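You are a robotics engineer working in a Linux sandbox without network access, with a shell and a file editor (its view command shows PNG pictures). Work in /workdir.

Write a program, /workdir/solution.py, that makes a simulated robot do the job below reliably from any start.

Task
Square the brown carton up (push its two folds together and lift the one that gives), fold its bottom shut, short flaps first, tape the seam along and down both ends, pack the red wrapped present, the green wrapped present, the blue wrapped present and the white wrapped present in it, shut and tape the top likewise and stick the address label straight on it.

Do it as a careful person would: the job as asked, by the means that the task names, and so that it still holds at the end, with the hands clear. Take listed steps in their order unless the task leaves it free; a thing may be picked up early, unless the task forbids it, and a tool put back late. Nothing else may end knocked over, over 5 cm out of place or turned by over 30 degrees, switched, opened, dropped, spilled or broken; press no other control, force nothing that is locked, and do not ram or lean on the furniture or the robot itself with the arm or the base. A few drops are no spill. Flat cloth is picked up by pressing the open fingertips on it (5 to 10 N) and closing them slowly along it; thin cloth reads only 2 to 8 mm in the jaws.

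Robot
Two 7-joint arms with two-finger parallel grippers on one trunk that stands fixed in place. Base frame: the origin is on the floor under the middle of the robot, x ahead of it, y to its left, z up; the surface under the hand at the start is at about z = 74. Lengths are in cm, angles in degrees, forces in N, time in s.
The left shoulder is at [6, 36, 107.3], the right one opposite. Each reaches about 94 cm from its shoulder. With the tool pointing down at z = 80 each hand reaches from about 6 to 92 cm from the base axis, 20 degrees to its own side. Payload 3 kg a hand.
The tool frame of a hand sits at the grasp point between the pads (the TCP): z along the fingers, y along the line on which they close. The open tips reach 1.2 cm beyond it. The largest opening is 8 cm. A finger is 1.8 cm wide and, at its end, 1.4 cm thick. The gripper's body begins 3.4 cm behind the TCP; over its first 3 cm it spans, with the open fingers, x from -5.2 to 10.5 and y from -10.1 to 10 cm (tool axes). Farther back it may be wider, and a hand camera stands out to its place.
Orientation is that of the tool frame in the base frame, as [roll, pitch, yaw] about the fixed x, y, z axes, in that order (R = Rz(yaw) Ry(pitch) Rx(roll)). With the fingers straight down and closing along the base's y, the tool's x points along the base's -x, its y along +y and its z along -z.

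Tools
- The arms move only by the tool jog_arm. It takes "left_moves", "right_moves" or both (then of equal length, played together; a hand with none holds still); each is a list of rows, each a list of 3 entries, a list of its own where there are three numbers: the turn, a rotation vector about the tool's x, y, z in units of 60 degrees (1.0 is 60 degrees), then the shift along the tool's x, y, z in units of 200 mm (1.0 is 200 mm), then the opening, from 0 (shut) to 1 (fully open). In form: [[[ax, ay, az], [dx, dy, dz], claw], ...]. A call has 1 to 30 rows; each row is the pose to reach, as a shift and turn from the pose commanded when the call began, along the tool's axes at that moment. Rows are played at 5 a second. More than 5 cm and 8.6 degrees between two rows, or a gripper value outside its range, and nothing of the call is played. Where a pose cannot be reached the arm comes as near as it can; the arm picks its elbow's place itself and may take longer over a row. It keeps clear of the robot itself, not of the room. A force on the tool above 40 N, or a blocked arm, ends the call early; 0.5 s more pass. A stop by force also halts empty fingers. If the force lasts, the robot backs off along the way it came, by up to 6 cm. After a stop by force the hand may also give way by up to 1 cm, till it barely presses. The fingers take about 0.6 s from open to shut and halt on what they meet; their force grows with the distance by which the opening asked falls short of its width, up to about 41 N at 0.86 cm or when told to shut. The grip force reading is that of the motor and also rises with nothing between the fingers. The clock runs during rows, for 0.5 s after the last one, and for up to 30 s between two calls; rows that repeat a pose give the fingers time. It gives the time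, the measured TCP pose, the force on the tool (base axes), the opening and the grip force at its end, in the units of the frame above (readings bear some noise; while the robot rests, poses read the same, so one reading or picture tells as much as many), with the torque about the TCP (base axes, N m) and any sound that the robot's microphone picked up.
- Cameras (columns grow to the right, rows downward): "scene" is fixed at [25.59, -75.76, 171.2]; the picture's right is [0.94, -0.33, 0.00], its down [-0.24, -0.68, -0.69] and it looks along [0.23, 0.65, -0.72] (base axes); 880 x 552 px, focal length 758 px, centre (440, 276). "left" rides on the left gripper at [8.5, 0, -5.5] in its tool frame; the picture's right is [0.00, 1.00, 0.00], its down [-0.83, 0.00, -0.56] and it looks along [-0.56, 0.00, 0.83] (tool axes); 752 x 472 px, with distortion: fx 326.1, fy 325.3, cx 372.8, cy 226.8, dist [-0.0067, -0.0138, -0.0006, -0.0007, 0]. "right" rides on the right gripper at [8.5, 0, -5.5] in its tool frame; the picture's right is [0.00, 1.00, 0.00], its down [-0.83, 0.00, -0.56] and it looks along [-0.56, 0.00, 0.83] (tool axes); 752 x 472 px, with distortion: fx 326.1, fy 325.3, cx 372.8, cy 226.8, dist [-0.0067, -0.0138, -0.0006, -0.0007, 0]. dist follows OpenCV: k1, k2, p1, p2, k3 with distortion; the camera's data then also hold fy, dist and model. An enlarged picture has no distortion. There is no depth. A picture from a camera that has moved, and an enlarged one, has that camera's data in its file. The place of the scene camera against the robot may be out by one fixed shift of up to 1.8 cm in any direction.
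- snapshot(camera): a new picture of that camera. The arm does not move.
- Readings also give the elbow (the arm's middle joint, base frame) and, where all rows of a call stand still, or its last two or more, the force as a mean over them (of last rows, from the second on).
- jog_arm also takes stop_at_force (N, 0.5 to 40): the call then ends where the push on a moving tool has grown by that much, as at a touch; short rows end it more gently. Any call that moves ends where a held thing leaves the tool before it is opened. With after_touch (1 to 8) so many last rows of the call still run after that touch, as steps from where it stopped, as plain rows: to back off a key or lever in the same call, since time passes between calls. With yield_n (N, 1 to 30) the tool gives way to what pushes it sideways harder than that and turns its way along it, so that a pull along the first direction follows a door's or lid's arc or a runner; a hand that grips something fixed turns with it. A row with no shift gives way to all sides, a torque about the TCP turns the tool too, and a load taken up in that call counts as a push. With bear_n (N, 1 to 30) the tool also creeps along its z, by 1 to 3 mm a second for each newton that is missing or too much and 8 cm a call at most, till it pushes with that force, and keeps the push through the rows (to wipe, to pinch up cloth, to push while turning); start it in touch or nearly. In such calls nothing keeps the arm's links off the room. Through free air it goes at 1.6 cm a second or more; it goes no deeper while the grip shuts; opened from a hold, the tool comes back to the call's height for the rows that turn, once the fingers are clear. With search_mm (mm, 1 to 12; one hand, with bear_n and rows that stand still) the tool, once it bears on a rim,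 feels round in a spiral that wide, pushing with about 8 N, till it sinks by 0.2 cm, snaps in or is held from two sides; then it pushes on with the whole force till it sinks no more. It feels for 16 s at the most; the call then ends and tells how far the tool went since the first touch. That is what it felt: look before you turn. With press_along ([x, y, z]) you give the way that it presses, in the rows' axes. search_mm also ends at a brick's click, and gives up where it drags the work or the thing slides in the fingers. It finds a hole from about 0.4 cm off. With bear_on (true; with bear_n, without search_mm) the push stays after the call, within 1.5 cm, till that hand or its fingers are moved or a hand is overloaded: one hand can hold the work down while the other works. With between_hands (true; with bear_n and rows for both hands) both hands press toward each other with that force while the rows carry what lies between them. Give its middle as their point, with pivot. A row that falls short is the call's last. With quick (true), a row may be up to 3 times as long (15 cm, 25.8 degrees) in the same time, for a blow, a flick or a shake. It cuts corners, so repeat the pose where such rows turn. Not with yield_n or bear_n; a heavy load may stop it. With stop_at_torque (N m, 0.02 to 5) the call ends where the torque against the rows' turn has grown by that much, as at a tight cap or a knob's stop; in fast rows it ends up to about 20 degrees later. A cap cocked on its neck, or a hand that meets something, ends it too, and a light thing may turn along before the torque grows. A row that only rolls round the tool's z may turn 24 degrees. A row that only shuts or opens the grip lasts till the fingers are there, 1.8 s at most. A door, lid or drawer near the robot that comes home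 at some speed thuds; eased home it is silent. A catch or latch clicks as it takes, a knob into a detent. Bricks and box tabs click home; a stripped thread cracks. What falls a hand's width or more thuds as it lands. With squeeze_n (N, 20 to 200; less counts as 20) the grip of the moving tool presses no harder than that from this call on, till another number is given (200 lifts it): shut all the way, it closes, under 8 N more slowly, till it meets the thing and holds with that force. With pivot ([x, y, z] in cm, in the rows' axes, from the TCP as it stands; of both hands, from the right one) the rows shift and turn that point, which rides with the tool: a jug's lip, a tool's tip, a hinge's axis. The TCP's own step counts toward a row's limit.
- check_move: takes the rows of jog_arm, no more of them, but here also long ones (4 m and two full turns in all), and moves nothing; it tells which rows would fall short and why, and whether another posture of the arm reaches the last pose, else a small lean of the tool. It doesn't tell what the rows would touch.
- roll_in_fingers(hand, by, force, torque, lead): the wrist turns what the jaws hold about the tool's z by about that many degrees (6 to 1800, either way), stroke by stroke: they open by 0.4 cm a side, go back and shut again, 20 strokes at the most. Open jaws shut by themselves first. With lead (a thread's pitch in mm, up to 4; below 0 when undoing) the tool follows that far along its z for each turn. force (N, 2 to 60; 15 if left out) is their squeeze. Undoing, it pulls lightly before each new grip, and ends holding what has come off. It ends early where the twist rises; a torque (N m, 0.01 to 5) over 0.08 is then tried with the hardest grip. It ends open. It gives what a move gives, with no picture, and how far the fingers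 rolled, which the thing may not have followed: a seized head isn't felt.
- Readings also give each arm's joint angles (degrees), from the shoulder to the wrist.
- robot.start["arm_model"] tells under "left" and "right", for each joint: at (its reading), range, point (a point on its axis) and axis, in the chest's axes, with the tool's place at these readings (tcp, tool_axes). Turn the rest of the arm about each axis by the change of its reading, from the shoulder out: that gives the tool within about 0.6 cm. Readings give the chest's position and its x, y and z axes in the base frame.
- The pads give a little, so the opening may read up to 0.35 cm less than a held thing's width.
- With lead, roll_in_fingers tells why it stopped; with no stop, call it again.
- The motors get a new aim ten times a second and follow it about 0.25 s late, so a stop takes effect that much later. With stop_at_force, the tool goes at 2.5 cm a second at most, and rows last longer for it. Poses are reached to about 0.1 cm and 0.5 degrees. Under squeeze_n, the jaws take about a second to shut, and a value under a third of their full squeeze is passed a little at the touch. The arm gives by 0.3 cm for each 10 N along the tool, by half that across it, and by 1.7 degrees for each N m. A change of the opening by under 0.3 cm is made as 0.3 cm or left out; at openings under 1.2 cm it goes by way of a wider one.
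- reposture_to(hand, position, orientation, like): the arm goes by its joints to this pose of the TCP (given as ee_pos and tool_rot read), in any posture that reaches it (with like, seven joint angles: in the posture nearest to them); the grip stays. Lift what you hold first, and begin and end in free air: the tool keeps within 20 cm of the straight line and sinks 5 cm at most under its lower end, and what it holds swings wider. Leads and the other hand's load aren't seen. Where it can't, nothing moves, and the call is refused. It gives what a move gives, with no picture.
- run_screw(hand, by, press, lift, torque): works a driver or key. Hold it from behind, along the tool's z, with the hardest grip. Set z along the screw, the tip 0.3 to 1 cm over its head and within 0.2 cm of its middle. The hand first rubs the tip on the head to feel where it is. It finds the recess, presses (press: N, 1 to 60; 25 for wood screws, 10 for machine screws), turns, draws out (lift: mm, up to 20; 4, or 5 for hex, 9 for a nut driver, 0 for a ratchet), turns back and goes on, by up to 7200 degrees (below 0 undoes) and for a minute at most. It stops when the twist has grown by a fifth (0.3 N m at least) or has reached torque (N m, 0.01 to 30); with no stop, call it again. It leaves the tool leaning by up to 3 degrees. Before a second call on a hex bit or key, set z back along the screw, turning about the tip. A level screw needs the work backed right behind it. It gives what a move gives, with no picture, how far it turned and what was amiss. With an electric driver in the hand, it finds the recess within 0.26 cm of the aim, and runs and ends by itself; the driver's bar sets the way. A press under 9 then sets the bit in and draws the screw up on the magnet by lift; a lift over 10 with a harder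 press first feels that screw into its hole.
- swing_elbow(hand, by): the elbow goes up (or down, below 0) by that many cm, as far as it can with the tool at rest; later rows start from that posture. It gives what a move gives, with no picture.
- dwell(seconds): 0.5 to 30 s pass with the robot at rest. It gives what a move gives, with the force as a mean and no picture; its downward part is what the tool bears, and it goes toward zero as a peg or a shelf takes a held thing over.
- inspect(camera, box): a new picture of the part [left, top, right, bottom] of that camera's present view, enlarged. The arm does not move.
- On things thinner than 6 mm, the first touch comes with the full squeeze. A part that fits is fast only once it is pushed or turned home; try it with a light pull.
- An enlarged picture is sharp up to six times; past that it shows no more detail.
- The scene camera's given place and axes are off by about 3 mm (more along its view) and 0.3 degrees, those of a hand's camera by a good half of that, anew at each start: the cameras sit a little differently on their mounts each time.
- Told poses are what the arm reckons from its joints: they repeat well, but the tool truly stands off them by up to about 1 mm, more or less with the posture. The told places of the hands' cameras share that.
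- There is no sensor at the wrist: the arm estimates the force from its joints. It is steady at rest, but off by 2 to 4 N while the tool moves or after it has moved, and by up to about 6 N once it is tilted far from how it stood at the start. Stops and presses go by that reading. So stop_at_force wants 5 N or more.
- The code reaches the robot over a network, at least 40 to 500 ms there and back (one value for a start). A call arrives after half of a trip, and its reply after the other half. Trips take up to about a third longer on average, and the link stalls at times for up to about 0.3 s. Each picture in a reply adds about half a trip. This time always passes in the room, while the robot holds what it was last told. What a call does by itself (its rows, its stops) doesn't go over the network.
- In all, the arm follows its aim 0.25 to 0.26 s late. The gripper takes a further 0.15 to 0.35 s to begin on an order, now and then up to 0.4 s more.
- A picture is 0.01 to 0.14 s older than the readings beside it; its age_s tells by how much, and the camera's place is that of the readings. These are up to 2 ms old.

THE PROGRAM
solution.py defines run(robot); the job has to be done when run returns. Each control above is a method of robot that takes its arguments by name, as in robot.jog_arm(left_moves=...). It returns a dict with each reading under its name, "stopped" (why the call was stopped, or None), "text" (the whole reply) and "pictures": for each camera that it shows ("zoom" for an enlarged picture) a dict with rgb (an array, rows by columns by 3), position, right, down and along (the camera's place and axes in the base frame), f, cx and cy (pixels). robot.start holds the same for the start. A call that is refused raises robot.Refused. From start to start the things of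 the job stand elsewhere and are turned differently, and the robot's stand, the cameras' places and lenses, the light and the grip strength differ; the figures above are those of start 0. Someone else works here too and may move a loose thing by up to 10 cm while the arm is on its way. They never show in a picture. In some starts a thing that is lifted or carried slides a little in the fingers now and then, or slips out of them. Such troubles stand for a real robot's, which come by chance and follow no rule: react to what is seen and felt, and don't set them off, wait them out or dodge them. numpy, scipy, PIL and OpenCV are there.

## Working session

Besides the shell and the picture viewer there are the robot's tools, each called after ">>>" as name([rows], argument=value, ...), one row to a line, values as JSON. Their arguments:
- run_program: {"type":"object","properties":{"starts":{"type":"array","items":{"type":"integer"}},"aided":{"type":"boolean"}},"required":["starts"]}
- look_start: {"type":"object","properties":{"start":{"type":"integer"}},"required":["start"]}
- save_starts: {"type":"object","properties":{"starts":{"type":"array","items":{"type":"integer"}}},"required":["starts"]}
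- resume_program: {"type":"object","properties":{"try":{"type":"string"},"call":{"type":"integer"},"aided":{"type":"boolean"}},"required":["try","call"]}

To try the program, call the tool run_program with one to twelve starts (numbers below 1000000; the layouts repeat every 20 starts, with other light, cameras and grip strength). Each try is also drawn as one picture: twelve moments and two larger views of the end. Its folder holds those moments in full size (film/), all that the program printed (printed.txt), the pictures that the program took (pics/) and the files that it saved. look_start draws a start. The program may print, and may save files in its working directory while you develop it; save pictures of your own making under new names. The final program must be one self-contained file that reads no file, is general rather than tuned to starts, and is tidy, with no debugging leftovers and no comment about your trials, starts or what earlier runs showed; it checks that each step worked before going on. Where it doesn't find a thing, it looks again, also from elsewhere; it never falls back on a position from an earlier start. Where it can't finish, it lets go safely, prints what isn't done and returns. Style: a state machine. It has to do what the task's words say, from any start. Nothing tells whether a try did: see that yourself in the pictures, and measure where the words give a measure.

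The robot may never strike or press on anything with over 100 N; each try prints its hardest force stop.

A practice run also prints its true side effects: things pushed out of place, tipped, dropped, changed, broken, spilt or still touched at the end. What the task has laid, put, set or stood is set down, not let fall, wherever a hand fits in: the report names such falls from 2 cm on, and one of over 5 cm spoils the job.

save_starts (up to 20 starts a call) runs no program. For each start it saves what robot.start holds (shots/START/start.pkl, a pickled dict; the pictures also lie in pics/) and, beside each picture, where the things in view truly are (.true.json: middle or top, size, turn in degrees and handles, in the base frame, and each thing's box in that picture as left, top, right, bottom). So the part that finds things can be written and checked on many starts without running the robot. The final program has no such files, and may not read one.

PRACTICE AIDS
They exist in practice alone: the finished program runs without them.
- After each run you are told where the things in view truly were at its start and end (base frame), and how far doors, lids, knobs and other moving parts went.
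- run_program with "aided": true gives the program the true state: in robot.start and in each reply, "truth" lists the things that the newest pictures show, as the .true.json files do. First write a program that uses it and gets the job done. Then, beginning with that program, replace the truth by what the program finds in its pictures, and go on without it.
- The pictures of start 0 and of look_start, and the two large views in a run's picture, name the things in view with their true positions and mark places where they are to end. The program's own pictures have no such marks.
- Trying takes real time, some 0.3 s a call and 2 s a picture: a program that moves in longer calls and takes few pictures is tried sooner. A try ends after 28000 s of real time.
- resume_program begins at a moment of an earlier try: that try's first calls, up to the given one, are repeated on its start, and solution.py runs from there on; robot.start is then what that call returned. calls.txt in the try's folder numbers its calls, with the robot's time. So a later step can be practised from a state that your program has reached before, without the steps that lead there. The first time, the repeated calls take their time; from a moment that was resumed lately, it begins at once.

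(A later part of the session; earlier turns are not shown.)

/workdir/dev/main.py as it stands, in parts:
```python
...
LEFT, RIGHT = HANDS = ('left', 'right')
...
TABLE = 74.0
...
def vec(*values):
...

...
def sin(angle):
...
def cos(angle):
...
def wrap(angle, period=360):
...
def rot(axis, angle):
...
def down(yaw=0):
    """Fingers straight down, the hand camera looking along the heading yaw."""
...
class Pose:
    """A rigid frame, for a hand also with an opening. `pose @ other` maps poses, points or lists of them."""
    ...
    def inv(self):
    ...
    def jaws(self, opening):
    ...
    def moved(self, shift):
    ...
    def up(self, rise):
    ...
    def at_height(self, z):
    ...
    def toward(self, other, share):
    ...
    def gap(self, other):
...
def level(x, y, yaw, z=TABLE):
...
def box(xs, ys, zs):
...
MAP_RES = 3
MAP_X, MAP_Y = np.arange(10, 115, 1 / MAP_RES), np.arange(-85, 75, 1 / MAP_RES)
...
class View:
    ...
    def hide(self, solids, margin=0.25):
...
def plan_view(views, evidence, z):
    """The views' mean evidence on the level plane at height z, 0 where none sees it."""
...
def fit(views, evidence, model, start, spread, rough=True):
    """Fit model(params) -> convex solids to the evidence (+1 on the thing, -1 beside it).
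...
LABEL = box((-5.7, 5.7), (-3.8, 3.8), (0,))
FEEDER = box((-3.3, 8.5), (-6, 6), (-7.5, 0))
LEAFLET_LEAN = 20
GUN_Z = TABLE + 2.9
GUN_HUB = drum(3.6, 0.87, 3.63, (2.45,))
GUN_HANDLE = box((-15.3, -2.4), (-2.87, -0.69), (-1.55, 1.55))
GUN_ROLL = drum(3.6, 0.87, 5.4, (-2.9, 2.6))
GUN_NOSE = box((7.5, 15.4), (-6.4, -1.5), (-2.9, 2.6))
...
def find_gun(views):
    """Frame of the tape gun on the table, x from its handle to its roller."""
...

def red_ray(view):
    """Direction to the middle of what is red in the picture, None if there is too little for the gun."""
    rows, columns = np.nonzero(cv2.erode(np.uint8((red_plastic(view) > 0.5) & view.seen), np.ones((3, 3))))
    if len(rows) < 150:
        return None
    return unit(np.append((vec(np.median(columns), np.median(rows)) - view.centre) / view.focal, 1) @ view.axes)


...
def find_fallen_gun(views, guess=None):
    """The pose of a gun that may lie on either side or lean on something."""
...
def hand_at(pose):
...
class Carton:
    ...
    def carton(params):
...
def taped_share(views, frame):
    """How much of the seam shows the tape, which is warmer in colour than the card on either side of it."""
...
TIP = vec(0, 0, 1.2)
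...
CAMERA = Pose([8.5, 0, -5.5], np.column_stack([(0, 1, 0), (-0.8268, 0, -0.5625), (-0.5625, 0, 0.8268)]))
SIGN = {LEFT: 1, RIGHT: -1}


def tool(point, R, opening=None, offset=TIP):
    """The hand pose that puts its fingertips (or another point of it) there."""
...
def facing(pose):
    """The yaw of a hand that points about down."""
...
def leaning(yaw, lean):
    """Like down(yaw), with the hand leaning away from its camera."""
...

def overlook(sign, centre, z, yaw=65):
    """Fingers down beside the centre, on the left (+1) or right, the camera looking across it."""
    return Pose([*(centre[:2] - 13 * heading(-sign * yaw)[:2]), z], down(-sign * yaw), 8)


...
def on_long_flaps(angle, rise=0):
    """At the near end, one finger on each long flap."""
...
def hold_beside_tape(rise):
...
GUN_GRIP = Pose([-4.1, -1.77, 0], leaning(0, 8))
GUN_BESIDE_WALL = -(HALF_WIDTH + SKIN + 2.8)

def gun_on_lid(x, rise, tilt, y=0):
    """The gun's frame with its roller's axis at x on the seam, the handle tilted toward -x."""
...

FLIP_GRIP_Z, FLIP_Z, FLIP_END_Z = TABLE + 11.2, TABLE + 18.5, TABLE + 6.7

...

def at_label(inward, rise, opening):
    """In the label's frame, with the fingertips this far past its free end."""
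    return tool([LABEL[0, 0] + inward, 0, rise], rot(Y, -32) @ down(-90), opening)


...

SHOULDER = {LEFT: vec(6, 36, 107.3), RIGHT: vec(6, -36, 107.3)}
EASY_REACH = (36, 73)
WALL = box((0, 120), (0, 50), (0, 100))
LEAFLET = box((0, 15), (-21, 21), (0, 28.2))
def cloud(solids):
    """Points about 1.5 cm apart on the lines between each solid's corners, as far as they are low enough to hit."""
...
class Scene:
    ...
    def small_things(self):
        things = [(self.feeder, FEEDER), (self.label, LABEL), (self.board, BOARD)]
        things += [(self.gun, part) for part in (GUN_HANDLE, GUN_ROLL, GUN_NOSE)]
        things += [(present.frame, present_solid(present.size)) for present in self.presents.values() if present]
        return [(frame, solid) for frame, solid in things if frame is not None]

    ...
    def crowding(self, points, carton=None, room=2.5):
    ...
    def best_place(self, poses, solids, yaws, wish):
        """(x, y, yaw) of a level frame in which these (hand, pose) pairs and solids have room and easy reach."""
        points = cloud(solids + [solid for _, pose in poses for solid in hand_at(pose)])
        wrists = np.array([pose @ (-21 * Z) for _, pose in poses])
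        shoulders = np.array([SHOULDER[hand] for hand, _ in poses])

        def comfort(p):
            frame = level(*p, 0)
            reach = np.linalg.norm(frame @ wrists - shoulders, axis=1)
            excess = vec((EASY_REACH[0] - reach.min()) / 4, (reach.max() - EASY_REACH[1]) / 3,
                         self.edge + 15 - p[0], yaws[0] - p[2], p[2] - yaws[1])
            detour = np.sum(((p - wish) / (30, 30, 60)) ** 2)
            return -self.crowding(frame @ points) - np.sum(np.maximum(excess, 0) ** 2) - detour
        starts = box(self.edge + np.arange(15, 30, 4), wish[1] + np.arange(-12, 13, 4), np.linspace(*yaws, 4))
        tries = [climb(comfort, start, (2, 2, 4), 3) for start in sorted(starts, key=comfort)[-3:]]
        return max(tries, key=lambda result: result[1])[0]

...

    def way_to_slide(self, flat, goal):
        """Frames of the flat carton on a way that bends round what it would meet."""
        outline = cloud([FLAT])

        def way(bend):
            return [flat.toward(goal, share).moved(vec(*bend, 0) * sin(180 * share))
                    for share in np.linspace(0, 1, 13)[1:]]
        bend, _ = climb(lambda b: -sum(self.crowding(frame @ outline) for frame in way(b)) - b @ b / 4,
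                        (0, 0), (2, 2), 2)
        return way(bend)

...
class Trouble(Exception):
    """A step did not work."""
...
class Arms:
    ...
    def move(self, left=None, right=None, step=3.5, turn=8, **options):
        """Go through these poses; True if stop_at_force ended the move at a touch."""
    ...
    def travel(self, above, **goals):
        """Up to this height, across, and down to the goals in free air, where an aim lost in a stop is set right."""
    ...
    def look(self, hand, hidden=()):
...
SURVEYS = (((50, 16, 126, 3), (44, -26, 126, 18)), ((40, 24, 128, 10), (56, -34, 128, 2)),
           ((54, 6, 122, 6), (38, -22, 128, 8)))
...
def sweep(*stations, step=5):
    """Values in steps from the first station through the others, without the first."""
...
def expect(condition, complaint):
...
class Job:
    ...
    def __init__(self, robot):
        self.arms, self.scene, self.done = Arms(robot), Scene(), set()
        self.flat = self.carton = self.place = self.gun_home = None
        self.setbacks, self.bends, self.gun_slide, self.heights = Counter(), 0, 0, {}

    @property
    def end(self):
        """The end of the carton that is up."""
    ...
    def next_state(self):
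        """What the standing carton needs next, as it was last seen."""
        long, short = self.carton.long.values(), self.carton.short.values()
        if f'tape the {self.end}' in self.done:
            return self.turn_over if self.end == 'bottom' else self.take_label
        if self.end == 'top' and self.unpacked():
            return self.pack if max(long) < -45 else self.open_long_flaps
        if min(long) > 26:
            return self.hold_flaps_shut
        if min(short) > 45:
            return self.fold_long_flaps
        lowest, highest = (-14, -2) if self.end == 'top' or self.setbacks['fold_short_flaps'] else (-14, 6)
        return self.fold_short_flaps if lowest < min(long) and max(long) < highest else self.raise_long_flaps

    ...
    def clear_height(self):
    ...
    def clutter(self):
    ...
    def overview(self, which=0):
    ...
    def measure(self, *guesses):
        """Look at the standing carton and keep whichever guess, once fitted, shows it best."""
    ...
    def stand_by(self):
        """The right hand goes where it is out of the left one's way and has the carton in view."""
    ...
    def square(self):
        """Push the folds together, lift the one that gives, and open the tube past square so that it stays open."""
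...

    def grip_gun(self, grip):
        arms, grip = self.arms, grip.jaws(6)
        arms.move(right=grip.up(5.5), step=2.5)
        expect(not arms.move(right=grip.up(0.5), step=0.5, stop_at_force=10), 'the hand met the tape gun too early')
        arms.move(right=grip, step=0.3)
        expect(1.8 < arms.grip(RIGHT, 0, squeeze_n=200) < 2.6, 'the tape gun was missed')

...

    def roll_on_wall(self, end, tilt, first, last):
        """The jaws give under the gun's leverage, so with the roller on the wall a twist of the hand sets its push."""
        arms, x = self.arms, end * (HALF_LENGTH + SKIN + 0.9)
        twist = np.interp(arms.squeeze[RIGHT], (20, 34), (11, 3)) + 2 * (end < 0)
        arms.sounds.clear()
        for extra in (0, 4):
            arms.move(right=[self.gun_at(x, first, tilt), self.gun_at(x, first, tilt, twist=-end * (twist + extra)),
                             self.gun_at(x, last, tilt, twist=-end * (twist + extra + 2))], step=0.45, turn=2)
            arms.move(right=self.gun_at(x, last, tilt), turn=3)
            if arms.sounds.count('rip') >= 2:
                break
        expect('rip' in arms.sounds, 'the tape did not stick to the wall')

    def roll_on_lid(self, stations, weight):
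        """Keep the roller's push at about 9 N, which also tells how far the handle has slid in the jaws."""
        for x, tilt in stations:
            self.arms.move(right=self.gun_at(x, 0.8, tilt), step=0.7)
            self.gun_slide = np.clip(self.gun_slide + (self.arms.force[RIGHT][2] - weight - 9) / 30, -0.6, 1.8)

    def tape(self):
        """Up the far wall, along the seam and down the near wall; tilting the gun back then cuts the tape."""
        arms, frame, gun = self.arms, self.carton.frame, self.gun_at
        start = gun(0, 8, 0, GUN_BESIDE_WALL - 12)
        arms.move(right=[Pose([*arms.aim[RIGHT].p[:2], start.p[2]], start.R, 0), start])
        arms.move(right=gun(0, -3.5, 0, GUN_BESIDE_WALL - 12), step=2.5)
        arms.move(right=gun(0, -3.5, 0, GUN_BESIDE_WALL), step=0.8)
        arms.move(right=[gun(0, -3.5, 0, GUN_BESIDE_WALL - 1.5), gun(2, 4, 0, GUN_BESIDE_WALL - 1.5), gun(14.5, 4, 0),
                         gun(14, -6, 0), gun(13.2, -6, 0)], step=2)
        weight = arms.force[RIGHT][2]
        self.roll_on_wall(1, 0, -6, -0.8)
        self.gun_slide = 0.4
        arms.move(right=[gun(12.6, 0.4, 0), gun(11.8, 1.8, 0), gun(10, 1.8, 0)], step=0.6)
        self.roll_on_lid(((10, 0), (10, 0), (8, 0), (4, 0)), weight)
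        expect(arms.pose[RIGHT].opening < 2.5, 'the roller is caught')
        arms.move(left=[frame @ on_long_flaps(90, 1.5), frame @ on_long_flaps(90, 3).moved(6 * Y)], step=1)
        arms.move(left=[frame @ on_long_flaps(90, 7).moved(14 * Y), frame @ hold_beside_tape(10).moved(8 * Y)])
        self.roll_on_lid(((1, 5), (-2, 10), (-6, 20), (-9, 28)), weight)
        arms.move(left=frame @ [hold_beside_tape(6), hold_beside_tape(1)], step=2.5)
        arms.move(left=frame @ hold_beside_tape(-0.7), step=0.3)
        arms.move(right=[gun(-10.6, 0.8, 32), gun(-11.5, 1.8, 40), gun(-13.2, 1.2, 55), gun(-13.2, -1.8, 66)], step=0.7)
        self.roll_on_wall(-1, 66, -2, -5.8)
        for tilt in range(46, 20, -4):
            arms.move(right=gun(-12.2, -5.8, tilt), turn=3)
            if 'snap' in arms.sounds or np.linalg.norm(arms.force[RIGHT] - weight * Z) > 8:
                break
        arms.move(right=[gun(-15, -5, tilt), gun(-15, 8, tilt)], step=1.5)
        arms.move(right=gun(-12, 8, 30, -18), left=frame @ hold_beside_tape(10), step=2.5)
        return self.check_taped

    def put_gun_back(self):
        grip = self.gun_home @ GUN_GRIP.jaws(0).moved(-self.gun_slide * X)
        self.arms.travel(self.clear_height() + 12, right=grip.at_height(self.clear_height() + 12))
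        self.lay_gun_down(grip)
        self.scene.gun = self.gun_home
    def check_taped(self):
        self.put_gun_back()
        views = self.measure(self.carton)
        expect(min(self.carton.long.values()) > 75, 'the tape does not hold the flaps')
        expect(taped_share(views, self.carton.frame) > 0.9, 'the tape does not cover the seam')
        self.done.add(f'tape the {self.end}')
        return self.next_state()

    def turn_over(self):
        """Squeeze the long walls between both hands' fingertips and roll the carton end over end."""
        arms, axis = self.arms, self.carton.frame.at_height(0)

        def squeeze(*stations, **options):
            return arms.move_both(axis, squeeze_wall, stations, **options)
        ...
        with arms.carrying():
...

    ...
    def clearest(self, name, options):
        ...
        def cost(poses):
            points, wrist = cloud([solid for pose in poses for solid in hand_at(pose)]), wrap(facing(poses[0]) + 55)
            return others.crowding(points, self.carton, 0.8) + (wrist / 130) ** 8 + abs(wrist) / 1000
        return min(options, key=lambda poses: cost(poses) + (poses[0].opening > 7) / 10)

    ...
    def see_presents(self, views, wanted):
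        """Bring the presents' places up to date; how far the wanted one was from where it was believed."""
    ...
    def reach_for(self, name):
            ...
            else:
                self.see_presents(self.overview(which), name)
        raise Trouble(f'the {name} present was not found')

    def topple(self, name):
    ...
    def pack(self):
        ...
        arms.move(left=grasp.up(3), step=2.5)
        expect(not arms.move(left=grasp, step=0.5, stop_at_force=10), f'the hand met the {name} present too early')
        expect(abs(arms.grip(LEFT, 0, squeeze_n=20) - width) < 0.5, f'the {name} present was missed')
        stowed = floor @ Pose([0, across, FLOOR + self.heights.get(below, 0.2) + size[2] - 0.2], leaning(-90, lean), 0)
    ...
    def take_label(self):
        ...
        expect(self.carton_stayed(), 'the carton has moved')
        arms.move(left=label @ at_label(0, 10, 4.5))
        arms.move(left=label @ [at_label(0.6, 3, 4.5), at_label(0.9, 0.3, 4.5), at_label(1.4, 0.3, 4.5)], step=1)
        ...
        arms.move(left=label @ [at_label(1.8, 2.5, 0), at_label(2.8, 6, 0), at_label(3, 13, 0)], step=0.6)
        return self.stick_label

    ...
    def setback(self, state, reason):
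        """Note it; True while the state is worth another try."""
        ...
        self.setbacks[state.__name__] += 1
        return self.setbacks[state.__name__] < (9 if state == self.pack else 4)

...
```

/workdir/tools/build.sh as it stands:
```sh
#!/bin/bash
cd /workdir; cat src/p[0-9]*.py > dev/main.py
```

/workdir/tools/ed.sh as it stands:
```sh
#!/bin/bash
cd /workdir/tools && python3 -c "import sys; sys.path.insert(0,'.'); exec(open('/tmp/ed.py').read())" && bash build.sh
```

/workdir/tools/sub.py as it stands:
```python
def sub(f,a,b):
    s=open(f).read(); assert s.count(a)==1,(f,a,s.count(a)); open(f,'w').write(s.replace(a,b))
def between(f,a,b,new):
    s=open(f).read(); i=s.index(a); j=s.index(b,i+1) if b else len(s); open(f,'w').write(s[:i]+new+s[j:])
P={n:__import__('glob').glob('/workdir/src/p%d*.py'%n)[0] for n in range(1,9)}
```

View /workdir/view/m.png

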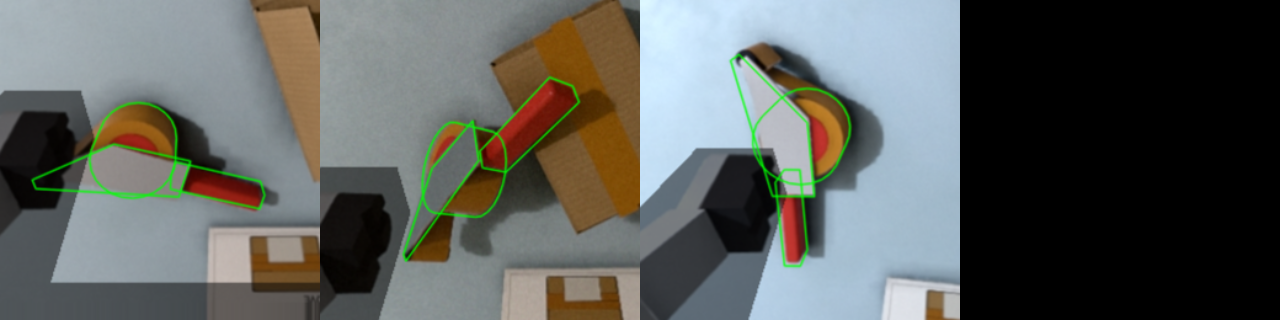

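```bash
cd /workdir; cat > /tmp/ed.py <<'E'
from sub import *
# ---- things
sub(P[3],'''FEEDER = box((-3.3, 8.5), (-6, 6), (-7.5, 0))
''','''UNDER_LABEL = box((-5.7, -3.3), (-3.8, 3.8), (-7.5, 0.5))
FEEDER = box((-3.3, 8.5), (-6, 6), (-7.5, 0))
''')
sub(P[3],'''def red_ray(view):''','''def find_held_gun(view, guess):
    """The gun's frame, if it has slid or turned only a little in the jaws."""
    def frame(p):
        return guess @ tool((p[0] - 4, 0, p[1]), rot(Y, p[2]), offset=-4 * X)
    params, match = fit([view], red_plastic, lambda p: frame(p) @ [GUN_HUB, GUN_NECK], (0, 0, 0), (1.2, 0.5, 6))
    return frame(params) if match > 0.6 else None


def find_red(views):
    """Where most red plastic shows."""
    plan = cv2.blur(np.maximum(plan_view(views, red_plastic, TABLE + 4), 0), (8 * MAP_RES,) * 2)
    _, share, _, (j, i) = cv2.minMaxLoc(plan)
    return vec(MAP_X[i], MAP_Y[j], TABLE) if share > 0.15 else None


def red_ray(view):''')
sub(P[3],'''GUN_ROLL = drum''','''GUN_NECK = box((-11, -2.4), (-2.87, -0.69), (-1.55, 1.55))
GUN_ROLL = drum''')
# ---- poses
sub(P[5],'''def overlook(sign''','''def within_reach(hand, pose):
    """The pose, shifted on the level if it is too far from the shoulder or too near to it."""
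    offset = pose @ WRIST - SHOULDER[hand]
    distance = np.hypot(*offset[:2])
    wanted = np.clip(distance, *np.sqrt(np.maximum(np.square(EASY_REACH) - offset[2] ** 2, 0)))
    return pose.moved(vec(*offset[:2], 0) * (wanted / distance - 1))


def overlook(sign''')
sub(P[5],'''SIGN = {LEFT: 1, RIGHT: -1}
''','''WRIST = vec(0, 0, -21)
SIGN = {LEFT: 1, RIGHT: -1}
SHOULDER = {LEFT: vec(6, 36, 107.3), RIGHT: vec(6, -36, 107.3)}
EASY_REACH = (36, 73)
''')
sub(P[6],'''SHOULDER = {LEFT: vec(6, 36, 107.3), RIGHT: vec(6, -36, 107.3)}
EASY_REACH = (36, 73)
''','')
sub(P[5],'''FLIP_GRIP_Z, FLIP_Z''','''def on_gun_tail(lean, twist):
    """In the gun's frame: at the end of its handle, where the gun can swing between the pads."""
    return tool([-13.2, -1.77, 0], leaning(0, lean) @ rot(Z, twist), 6, 0.4 * Z)


def lay_by_tail(slope, lean, twist):
    """In the frame in which the gun is to lie: its nose is on the table and its handle this far from upright."""
    rise = 29.6 * cos(slope) + 3.1 * sin(slope) - 2.9
    return Pose([15.4 - 28.6 * sin(slope), -1.77, rise], leaning(0, lean) @ rot(Z, twist), 0)


FLIP_GRIP_Z, FLIP_Z''')
between(P[5],'def at_label(',None,'''def under_label(inward, rise, opening):
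    """In the label's frame, with the lower finger's tip this far past its free end."""
    return tool([LABEL[0, 0] + inward, 0, rise], rot(Y, -50) @ down(-90), opening, TIP - opening / 2 * Y)
''')
# ---- scene
sub(P[6],'''(self.label, LABEL), (self.board''','''(self.label, UNDER_LABEL), (self.board''')
sub(P[6],'''        wrists = np.array([pose @ (-21 * Z) for _, pose in poses])
''','''        wrists = np.array([pose @ WRIST for _, pose in poses])
''')
sub(P[6],'''            excess = vec((EASY_REACH[0] - reach.min()) / 4, (reach.max() - EASY_REACH[1]) / 3,
''','''            from_other = np.hypot(*(frame @ wrists - shoulders * (1, -1, 1))[:, :2].T)
            excess = vec((EASY_REACH[0] - reach.min()) / 4, (reach.max() - EASY_REACH[1]) / 3, 26 - from_other.min(),
''')
sub(P[6],'''    def way_to_slide(''','''    def grip_for_fallen_gun(self, gun, carton):
        """The (lean, twist) at the handle's end that has room and is easy for the right arm."""
        def cost(option):
            pose = gun @ on_gun_tail(*option)
            solids = hand_at(pose)
            reach = np.linalg.norm(pose @ WRIST - SHOULDER[RIGHT])
            excess = vec(2 * (TABLE + 0.3 - np.concatenate(solids)[:, 2].min()), (33 - reach) / 2, (reach - 75) / 2,
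                         (abs(wrap(facing(pose) - 40)) - 130) / 5)
            return (self.crowding(cloud(solids), carton, 1.5) + np.sum(np.maximum(excess, 0) ** 2)
                    + 5 * (1 + pose.R[2, 2]) + option[1] / 360)
        return min(((lean, twist) for lean in range(-225, 46, 15) for twist in (0, 180)), key=cost)

    def way_to_slide(''')
# ---- job
sub(P[8],'''        self.flat = self.carton = self.place = self.gun_home = None
        self.setbacks, self.bends, self.gun_slide, self.heights = Counter(), 0, 0, {}
''','''        self.flat = self.carton = self.place = self.gun_home = self.gun_grip = None
        self.setbacks, self.bends, self.tape_laid = Counter(), 0, False
        self.heights, self.blocked = {}, []
''')
sub(P[8],'''        if f'tape the {self.end}' in self.done:
''','''        if self.tape_laid:
            return self.check_taped
        if f'tape the {self.end}' in self.done:
''')
between(P[8],'''    def grip_gun(self, grip):''','''    def roll_on_wall(''','''    def grip_gun(self, grip, squeeze):
        arms, grip = self.arms, grip.jaws(6)
        arms.move(right=grip @ Pose(-5.5 * Z, opening=6), step=2.5)
        expect(not arms.move(right=grip @ Pose(-0.5 * Z, opening=6), step=0.5, stop_at_force=10),
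               'the hand met the tape gun too early')
        arms.move(right=grip, step=0.3)
        expect(1.8 < arms.grip(RIGHT, 0, squeeze_n=squeeze) < 2.6, 'the tape gun was missed')

    def take_gun(self):
        arms, scene = self.arms, self.scene
        for _ in range(3):
            arms.travel(self.clear_height() + 2, right=scene.gun @ Pose([-5, -1.8, 16], down(0), 8))
            believed, scene.gun = scene.gun, find_gun([arms.look(RIGHT)])
            self.gun_home = self.gun_home or scene.gun or believed
            expect(scene.gun, 'the tape gun is not where it was')
            if scene.gun.gap(believed)[0] < 2:
                break
        grip, scene.gun, self.gun_grip = scene.gun @ GUN_GRIP.jaws(0), None, GUN_GRIP.jaws(0)
        expect(not scene.crowding(cloud(hand_at(grip)), self.carton, 0.5), 'there is no room to take the tape gun')
        self.grip_gun(grip, 200)
        arms.move(right=grip.up(11), step=1.2)
        return self.tape

    def see_fallen_gun(self):
        """The gun's pose, and the views that it was found in."""
        arms = self.arms
        for which in range(len(SURVEYS)):
            views = self.overview(which)
            for view in views:
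                view.hide(self.clutter())
            red = find_red(views)
            if red is None:
                continue
            views = []
            for yaw in (70, 0, -70):
                arms.travel(self.clear_height(), left=overlook(1, vec(50, 25, 0), TABLE + 38),
                            right=within_reach(RIGHT, overlook(-1, red, TABLE + 38, yaw)))
                views.append(arms.look(RIGHT, self.clutter()))
            gun = find_fallen_gun(views)
            if gun:
                return gun, views
        raise Trouble('the tape gun was not found')

    def fetch_gun(self):
        """Lift the fallen gun by its handle's end, swing it to hang hub forward, and lay it down at its place."""
        arms, scene, home = self.arms, self.scene, self.gun_home
        gun, views = self.see_fallen_gun()
        if gun.R[2, 2] > 0.95 and gun.p[2] < GUN_Z + 2:
            lying = level(*gun.p[:2], gun.yaw, GUN_Z)
            has_room = not scene.crowding(cloud(hand_at(lying @ GUN_GRIP)), self.carton, 1.5)
            if has_room and lying.gap(home)[0] < 12 and lying.gap(home)[1] < 50:
                scene.gun = lying
                return self.look_again
        lean, twist = scene.grip_for_fallen_gun(gun, self.carton)
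        grip = gun @ on_gun_tail(lean, twist)
        first, above = 40 + wrap(facing(grip) - 40), self.clear_height() + 6
        arms.move(right=within_reach(RIGHT, Pose([*grip.p[:2], above], down(first / 2), 6)))
        arms.travel(above, right=grip @ Pose(-8 * Z, opening=6))
        gun = find_fallen_gun(views + [arms.look(RIGHT, self.clutter())], gun) or gun
        self.grip_gun(gun @ on_gun_tail(lean, twist), 20)

        goal = level(max(home.p[0], 55), home.p[1], -15 if twist else home.yaw, GUN_Z)
        way = [gun.p + share * (goal.p - gun.p) for share in np.linspace(0, 1, 5)]
        over_carton = min(np.hypot(*(point - self.carton.frame.p)[:2]) for point in way) < 24
        height = (self.carton.frame.p[2] if over_carton else TABLE) + 32
        hung = [within_reach(RIGHT, Pose([*point[:2], height], down(yaw), 0))
                for point, yaw in zip(way, np.linspace(first, goal.yaw + twist, 5))]
        arms.move(right=hung[0], step=1.5)
        arms.move(right=hung[1:], step=2.5)
        arms.move(right=[goal @ Pose([-3, -1.77, 29], lay_by_tail(0, lean, twist).R, 0) for lean in (0, 32, -32)],
                  step=2.5, turn=6)
        arms.move(right=[goal @ lay_by_tail(slope, np.interp(slope, (45, 90), (-32, 0)), twist)
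                         for slope in (0, *sweep(0, 80))], step=2.5)
        arms.move(right=goal @ lay_by_tail(90, 0, twist), step=0.5, stop_at_force=10)
        arms.grip(RIGHT, 6)
        arms.travel(above, right=within_reach(RIGHT, Pose([*goal.p[:2], above], down(twist / 2), 8)))
        return self.fetch_gun if self.setback(self.fetch_gun, 'the tape gun had to be laid back') else None

    def gun_at(self, x, rise, tilt, y=0, twist=0):
        """The right hand's pose for a station of the gun, twisted against the handle by so many degrees."""
        grip = Pose(self.gun_grip.p, rot(Z, twist) @ self.gun_grip.R, 0)
        return self.carton.frame @ gun_on_lid(x, rise, tilt, y) @ grip

    def see_gun_in_hand(self):
        """The handle may slide in the jaws."""
        hand = self.arms.pose[RIGHT]
        gun = find_held_gun(self.arms.look(RIGHT), hand @ self.gun_grip.inv())
        expect(gun, 'the tape gun is not held as it should be')
        self.gun_grip = gun.inv() @ hand.jaws(0)

''')
between(P[8],'''    def roll_on_lid(''','''    def turn_over(''','''    def roll_on_lid(self, stations, weight):
        """Keep the roller's push at about 9 N, which also follows the handle as it slides in the jaws."""
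        for x, tilt in stations:
            self.arms.move(right=self.gun_at(x, 0.8, tilt), step=0.7)
            excess = np.clip(self.arms.force[RIGHT][2] - weight - 9, -9, 30)
            self.gun_grip = self.gun_grip.moved(-excess / 30 * X)

    def tape(self):
        """Up the far wall, along the seam and down the near wall; tilting the gun back then cuts the tape."""
        arms, frame, gun = self.arms, self.carton.frame, self.gun_at
        aside = gun(0, -3.5, 0, GUN_BESIDE_WALL - 12)
        arms.move(right=[arms.aim[RIGHT].toward(aside, 0.3).at_height(GUN_CARRY_Z), aside.at_height(GUN_CARRY_Z)])
        arms.move(right=aside, step=2.5)
        arms.move(right=gun(0, -3.5, 0, GUN_BESIDE_WALL), step=0.8)
        arms.move(right=gun(0, -3.5, 0, GUN_BESIDE_WALL - 1.5))
        self.see_gun_in_hand()
        arms.move(right=[gun(2, 4, 0, GUN_BESIDE_WALL - 1.5), gun(14.5, 4, 0), gun(14, -6, 0), gun(13.2, -6, 0)],
                  step=2)
        weight = arms.force[RIGHT][2]
        self.roll_on_wall(1, 0, -6, -0.8)
        arms.move(right=gun(12.6, 0.4, 0), step=0.6)
        self.see_gun_in_hand()
        self.gun_grip = self.gun_grip.moved(-0.4 * X)
        arms.move(right=[gun(12.4, 1.8, 0), gun(10, 1.8, 0)], step=0.6)
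        self.roll_on_lid(((10, 0), (10, 0), (8, 0), (4, 0)), weight)
        expect(arms.pose[RIGHT].opening < 2.5, 'the roller is caught')
        arms.move(left=[frame @ on_long_flaps(90, 1.5), frame @ on_long_flaps(90, 3).moved(6 * Y)], step=1)
        arms.move(left=[frame @ on_long_flaps(90, 7).moved(14 * Y), frame @ hold_beside_tape(10).moved(8 * Y)])
        self.roll_on_lid(((1, 5), (-2, 10), (-6, 20), (-9, 28)), weight)
        arms.move(left=frame @ [hold_beside_tape(6), hold_beside_tape(1)], step=2.5)
        arms.move(left=frame @ hold_beside_tape(-0.7), step=0.3)
        arms.move(right=[gun(-10.6, 0.8, 32), gun(-11.5, 1.8, 40), gun(-13.2, 1.2, 55), gun(-13.2, -1.8, 66)], step=0.7)
        self.roll_on_wall(-1, 66, -2, -5.8)
        self.tape_laid = True
        for tilt in range(46, 20, -4):
            arms.move(right=gun(-12.2, -5.8, tilt), turn=3)
            if 'snap' in arms.sounds or np.linalg.norm(arms.force[RIGHT] - weight * Z) > 8:
                break
        arms.move(right=[gun(-15, -5, tilt), gun(-15, -5, 20, -6)], step=1.5)
        arms.move(right=[gun(-15, -4, 10, -14), gun(-6, -4, 0, GUN_BESIDE_WALL - 12)],
                  left=frame @ hold_beside_tape(10), step=2.5)
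        self.put_gun_back()
        return self.check_taped

    def put_gun_back(self):
        """It is lowered slowly from well above, since its nose may hang down."""
        arms, grip = self.arms, self.gun_home @ self.gun_grip
        arms.move(right=[arms.aim[RIGHT].at_height(GUN_CARRY_Z), grip.at_height(GUN_CARRY_Z)])
        arms.move(right=grip.up(12), step=2.5)
        arms.move(right=grip.up(1.5), step=1)
        arms.move(right=grip.up(-0.5), step=0.3, stop_at_force=9)
        arms.grip(RIGHT, 6)
        self.scene.gun = self.gun_home

    def check_taped(self):
        views = self.measure(self.carton)
        self.tape_laid = False
        expect(min(self.carton.long.values()) > 75, 'the tape does not hold the flaps')
        expect(taped_share(views, self.carton.frame) > 0.9, 'the tape does not cover the seam')
        self.done.add(f'tape the {self.end}')
        return self.next_state()

''')
sub(P[5],'''GUN_BESIDE_WALL =''','''GUN_CARRY_Z = TABLE + 23
GUN_BESIDE_WALL =''')
sub(P[8],'''                    self.put_gun_back()
                self.arms.withdraw''','''                    self.arms.travel(self.clear_height() + 12, right=(self.gun_home @ self.gun_grip).at_height(
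                        self.clear_height() + 12))
                    self.put_gun_back()
                self.arms.withdraw''')
sub(P[8],'''            return others.crowding(points, self.carton, 0.8) + (wrist / 130) ** 8 + abs(wrist) / 1000
''','''            blocked = sum(poses[0].gap(pose)[0] < 1 and poses[0].gap(pose)[1] < 30 for pose in self.blocked)
            return others.crowding(points, self.carton, 1) + (wrist / 130) ** 8 + abs(wrist) / 1000 + blocked
''')
sub(P[8],'''        expect(not arms.move(left=grasp, step=0.5, stop_at_force=10), f'the hand met the {name} present too early')
''','''        if arms.move(left=grasp, step=0.5, stop_at_force=10):
            self.blocked.append(grasp)
            raise Trouble(f'the hand met something on its way to the {name} present')
''')
sub(P[8],'''                self.see_presents(self.overview(which), name)
''','''                self.see_presents(self.overview(which), name)
                self.stand_by()
''')
between(P[8],'''        arms.move(left=label @ at_label(0, 10, 4.5))''','''        return self.stick_label''','''        beside = label @ level(-3, -14, 15, 0) @ under_label(0, 14, 3.5)  # a way round the wrist's straight posture
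        arms.move(left=[Pose(beside.p, down(-60), 3.5), beside, label @ under_label(-1.5, 6, 3.5)])
        arms.move(left=label @ [under_label(*at, 3.5) for at in ((-1, -1.4), (1, -1.1), (1.3, 0.3), (1.9, 1.6))],
                  step=0.6)
        arms.move(left=label @ [under_label(1.9, 1.6, opening) for opening in (3, 2.5, 2, 1.5, 1, 0.5, 0)],
                  squeeze_n=200)
        arms.grip(LEFT, 0)
        arms.move(left=label @ [under_label(2.2, 3, 0), under_label(2.8, 6, 0), under_label(3, 13, 0)], step=0.6)
''')
sub(P[8],'''        return self.setbacks[state.__name__] < (9 if state == self.pack else 4)''',
'''        return self.setbacks[state.__name__] < (9 if state in (self.pack, self.tape, self.fetch_gun) else 4)''')
E
tools/ed.sh; cat dev/mock.py; grep -n "def tool" dev/main.py; grep -n gun_slide dev/*.py | head
```

```text
"""Dry run of the job with a robot that does what it is told and finders that tell what is expected."""
import sys, pickle, glob, numpy as np, main as M
from main import *
class Robot:
    class Refused(Exception): pass
    def __init__(s):
        s.pose={LEFT:Pose([46.7,27.7,108],down(0),8),RIGHT:Pose([40.9,-3.8,107],down(0),8)}; s.n=0; s.t=0; s.start=s.reply(); s.log=[]
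    def reply(s):
        r={'stopped':None,'heard':'rip, rip'}
        for h in HANDS:
            r.update({h+'_ee_pos':s.pose[h].p,h+'_tool_rot':Rotation.from_matrix(s.pose[h].R).as_euler('xyz',degrees=True),h+'_opening':max(s.pose[h].opening,0.35),h+'_force':[0,0,0],h+'_moment':[0,0,0],h+'_grasp_force':30,h+'_joint angles':[0,0,10,0,0,0,0]})
        return r
    def jog_arm(s,**k):
        s.n+=1; p0=dict(s.pose)
        for h in HANDS:
            for row in k.get(h+'_moves',[]):
                T=p0[h]@Pose(np.array(row[1])*20,Rotation.from_rotvec(np.radians(np.array(row[0])*60)).as_matrix(),row[2]*8)
                g=s.pose[h].gap(T); assert g[0]<=5 and g[1]<=8.6,g
                s.pose[h]=T; s.log.append((h,T,s.state))
        s.t+=0.7+0.2*max(len(k.get(h+'_moves',[])) for h in HANDS)
        return s.reply()
    def dwell(s,seconds): s.t+=seconds; return s.reply()
    def reposture_to(s,**k): return s.reply()
def setup(path):
    d=pickle.load(open(path,'rb')); r=Robot(); job=Job(r); job.__dict__.update(d['job'])
    sc=job.scene; sc.presents={n:p if isinstance(p,Present) or p is None else Present(p,vec(*PRESENTS[n])) for n,p in sc.presents.items()}
    true=dict(sc.presents); gun=sc.gun; label=sc.label
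    Arms.look=lambda self,hand,hidden=(): None
    M.expect=lambda c,m: c or print('   (expect)',m)
    M.best_carton=lambda v,g: g[0]
    M.taped_share=lambda *a: 1
    M.find_gun=lambda v: gun; M.find_label=lambda v: label; M.find_label_on_lid=lambda v,g: g
    M.find_present=lambda v,n,*a: true[n]
    M.follow_flat_carton=lambda v,f: f; M.find_flat_carton=lambda v: job.scene.place_for_squaring(job.flat)
    M.find_lying_carton=lambda v,f: (*(f@vec(-7.5,0,0))[:2],f.yaw,70)
    return r,job
if __name__=='__main__':
    r,job=setup(sorted(glob.glob('/workdir/runs/059_start101/state_*.pkl'),key=lambda f:int(f.split('_')[-2]))[1])
    state=job.slide_carton
    for _ in range(40):
        r.state=state.__name__; print(r.state,r.n,round(r.t)); state=state()
        if not state: break
    print(job.done,r.n,r.t)
721:def tool(point, R, opening=None, offset=TIP):
```

```bash
cd /workdir; wc -l src/*.py; cat solution.py; cat tools/ed.sh tools/build.sh
```

```text
  130 src/p1_geom.py
  169 src/p2_vision.py
  293 src/p3_things.py
  115 src/p4_carton.py
  180 src/p5_poses.py
  114 src/p6_scene.py
  132 src/p7_arms.py
  705 src/p8_job.py
 1838 total
import sys; sys.path.insert(0,'/workdir/dev')
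import probe
def run(robot):
    probe.run(robot,stop=lambda name,job: name=='look_again' and sum(job.setbacks.values())>2)
#!/bin/bash
cd /workdir/tools && python3 -c "import sys; sys.path.insert(0,'.'); exec(open('/tmp/ed.py').read())" && bash build.sh
#!/bin/bash
cd /workdir; cat src/p[0-9]*.py > dev/main.py
```

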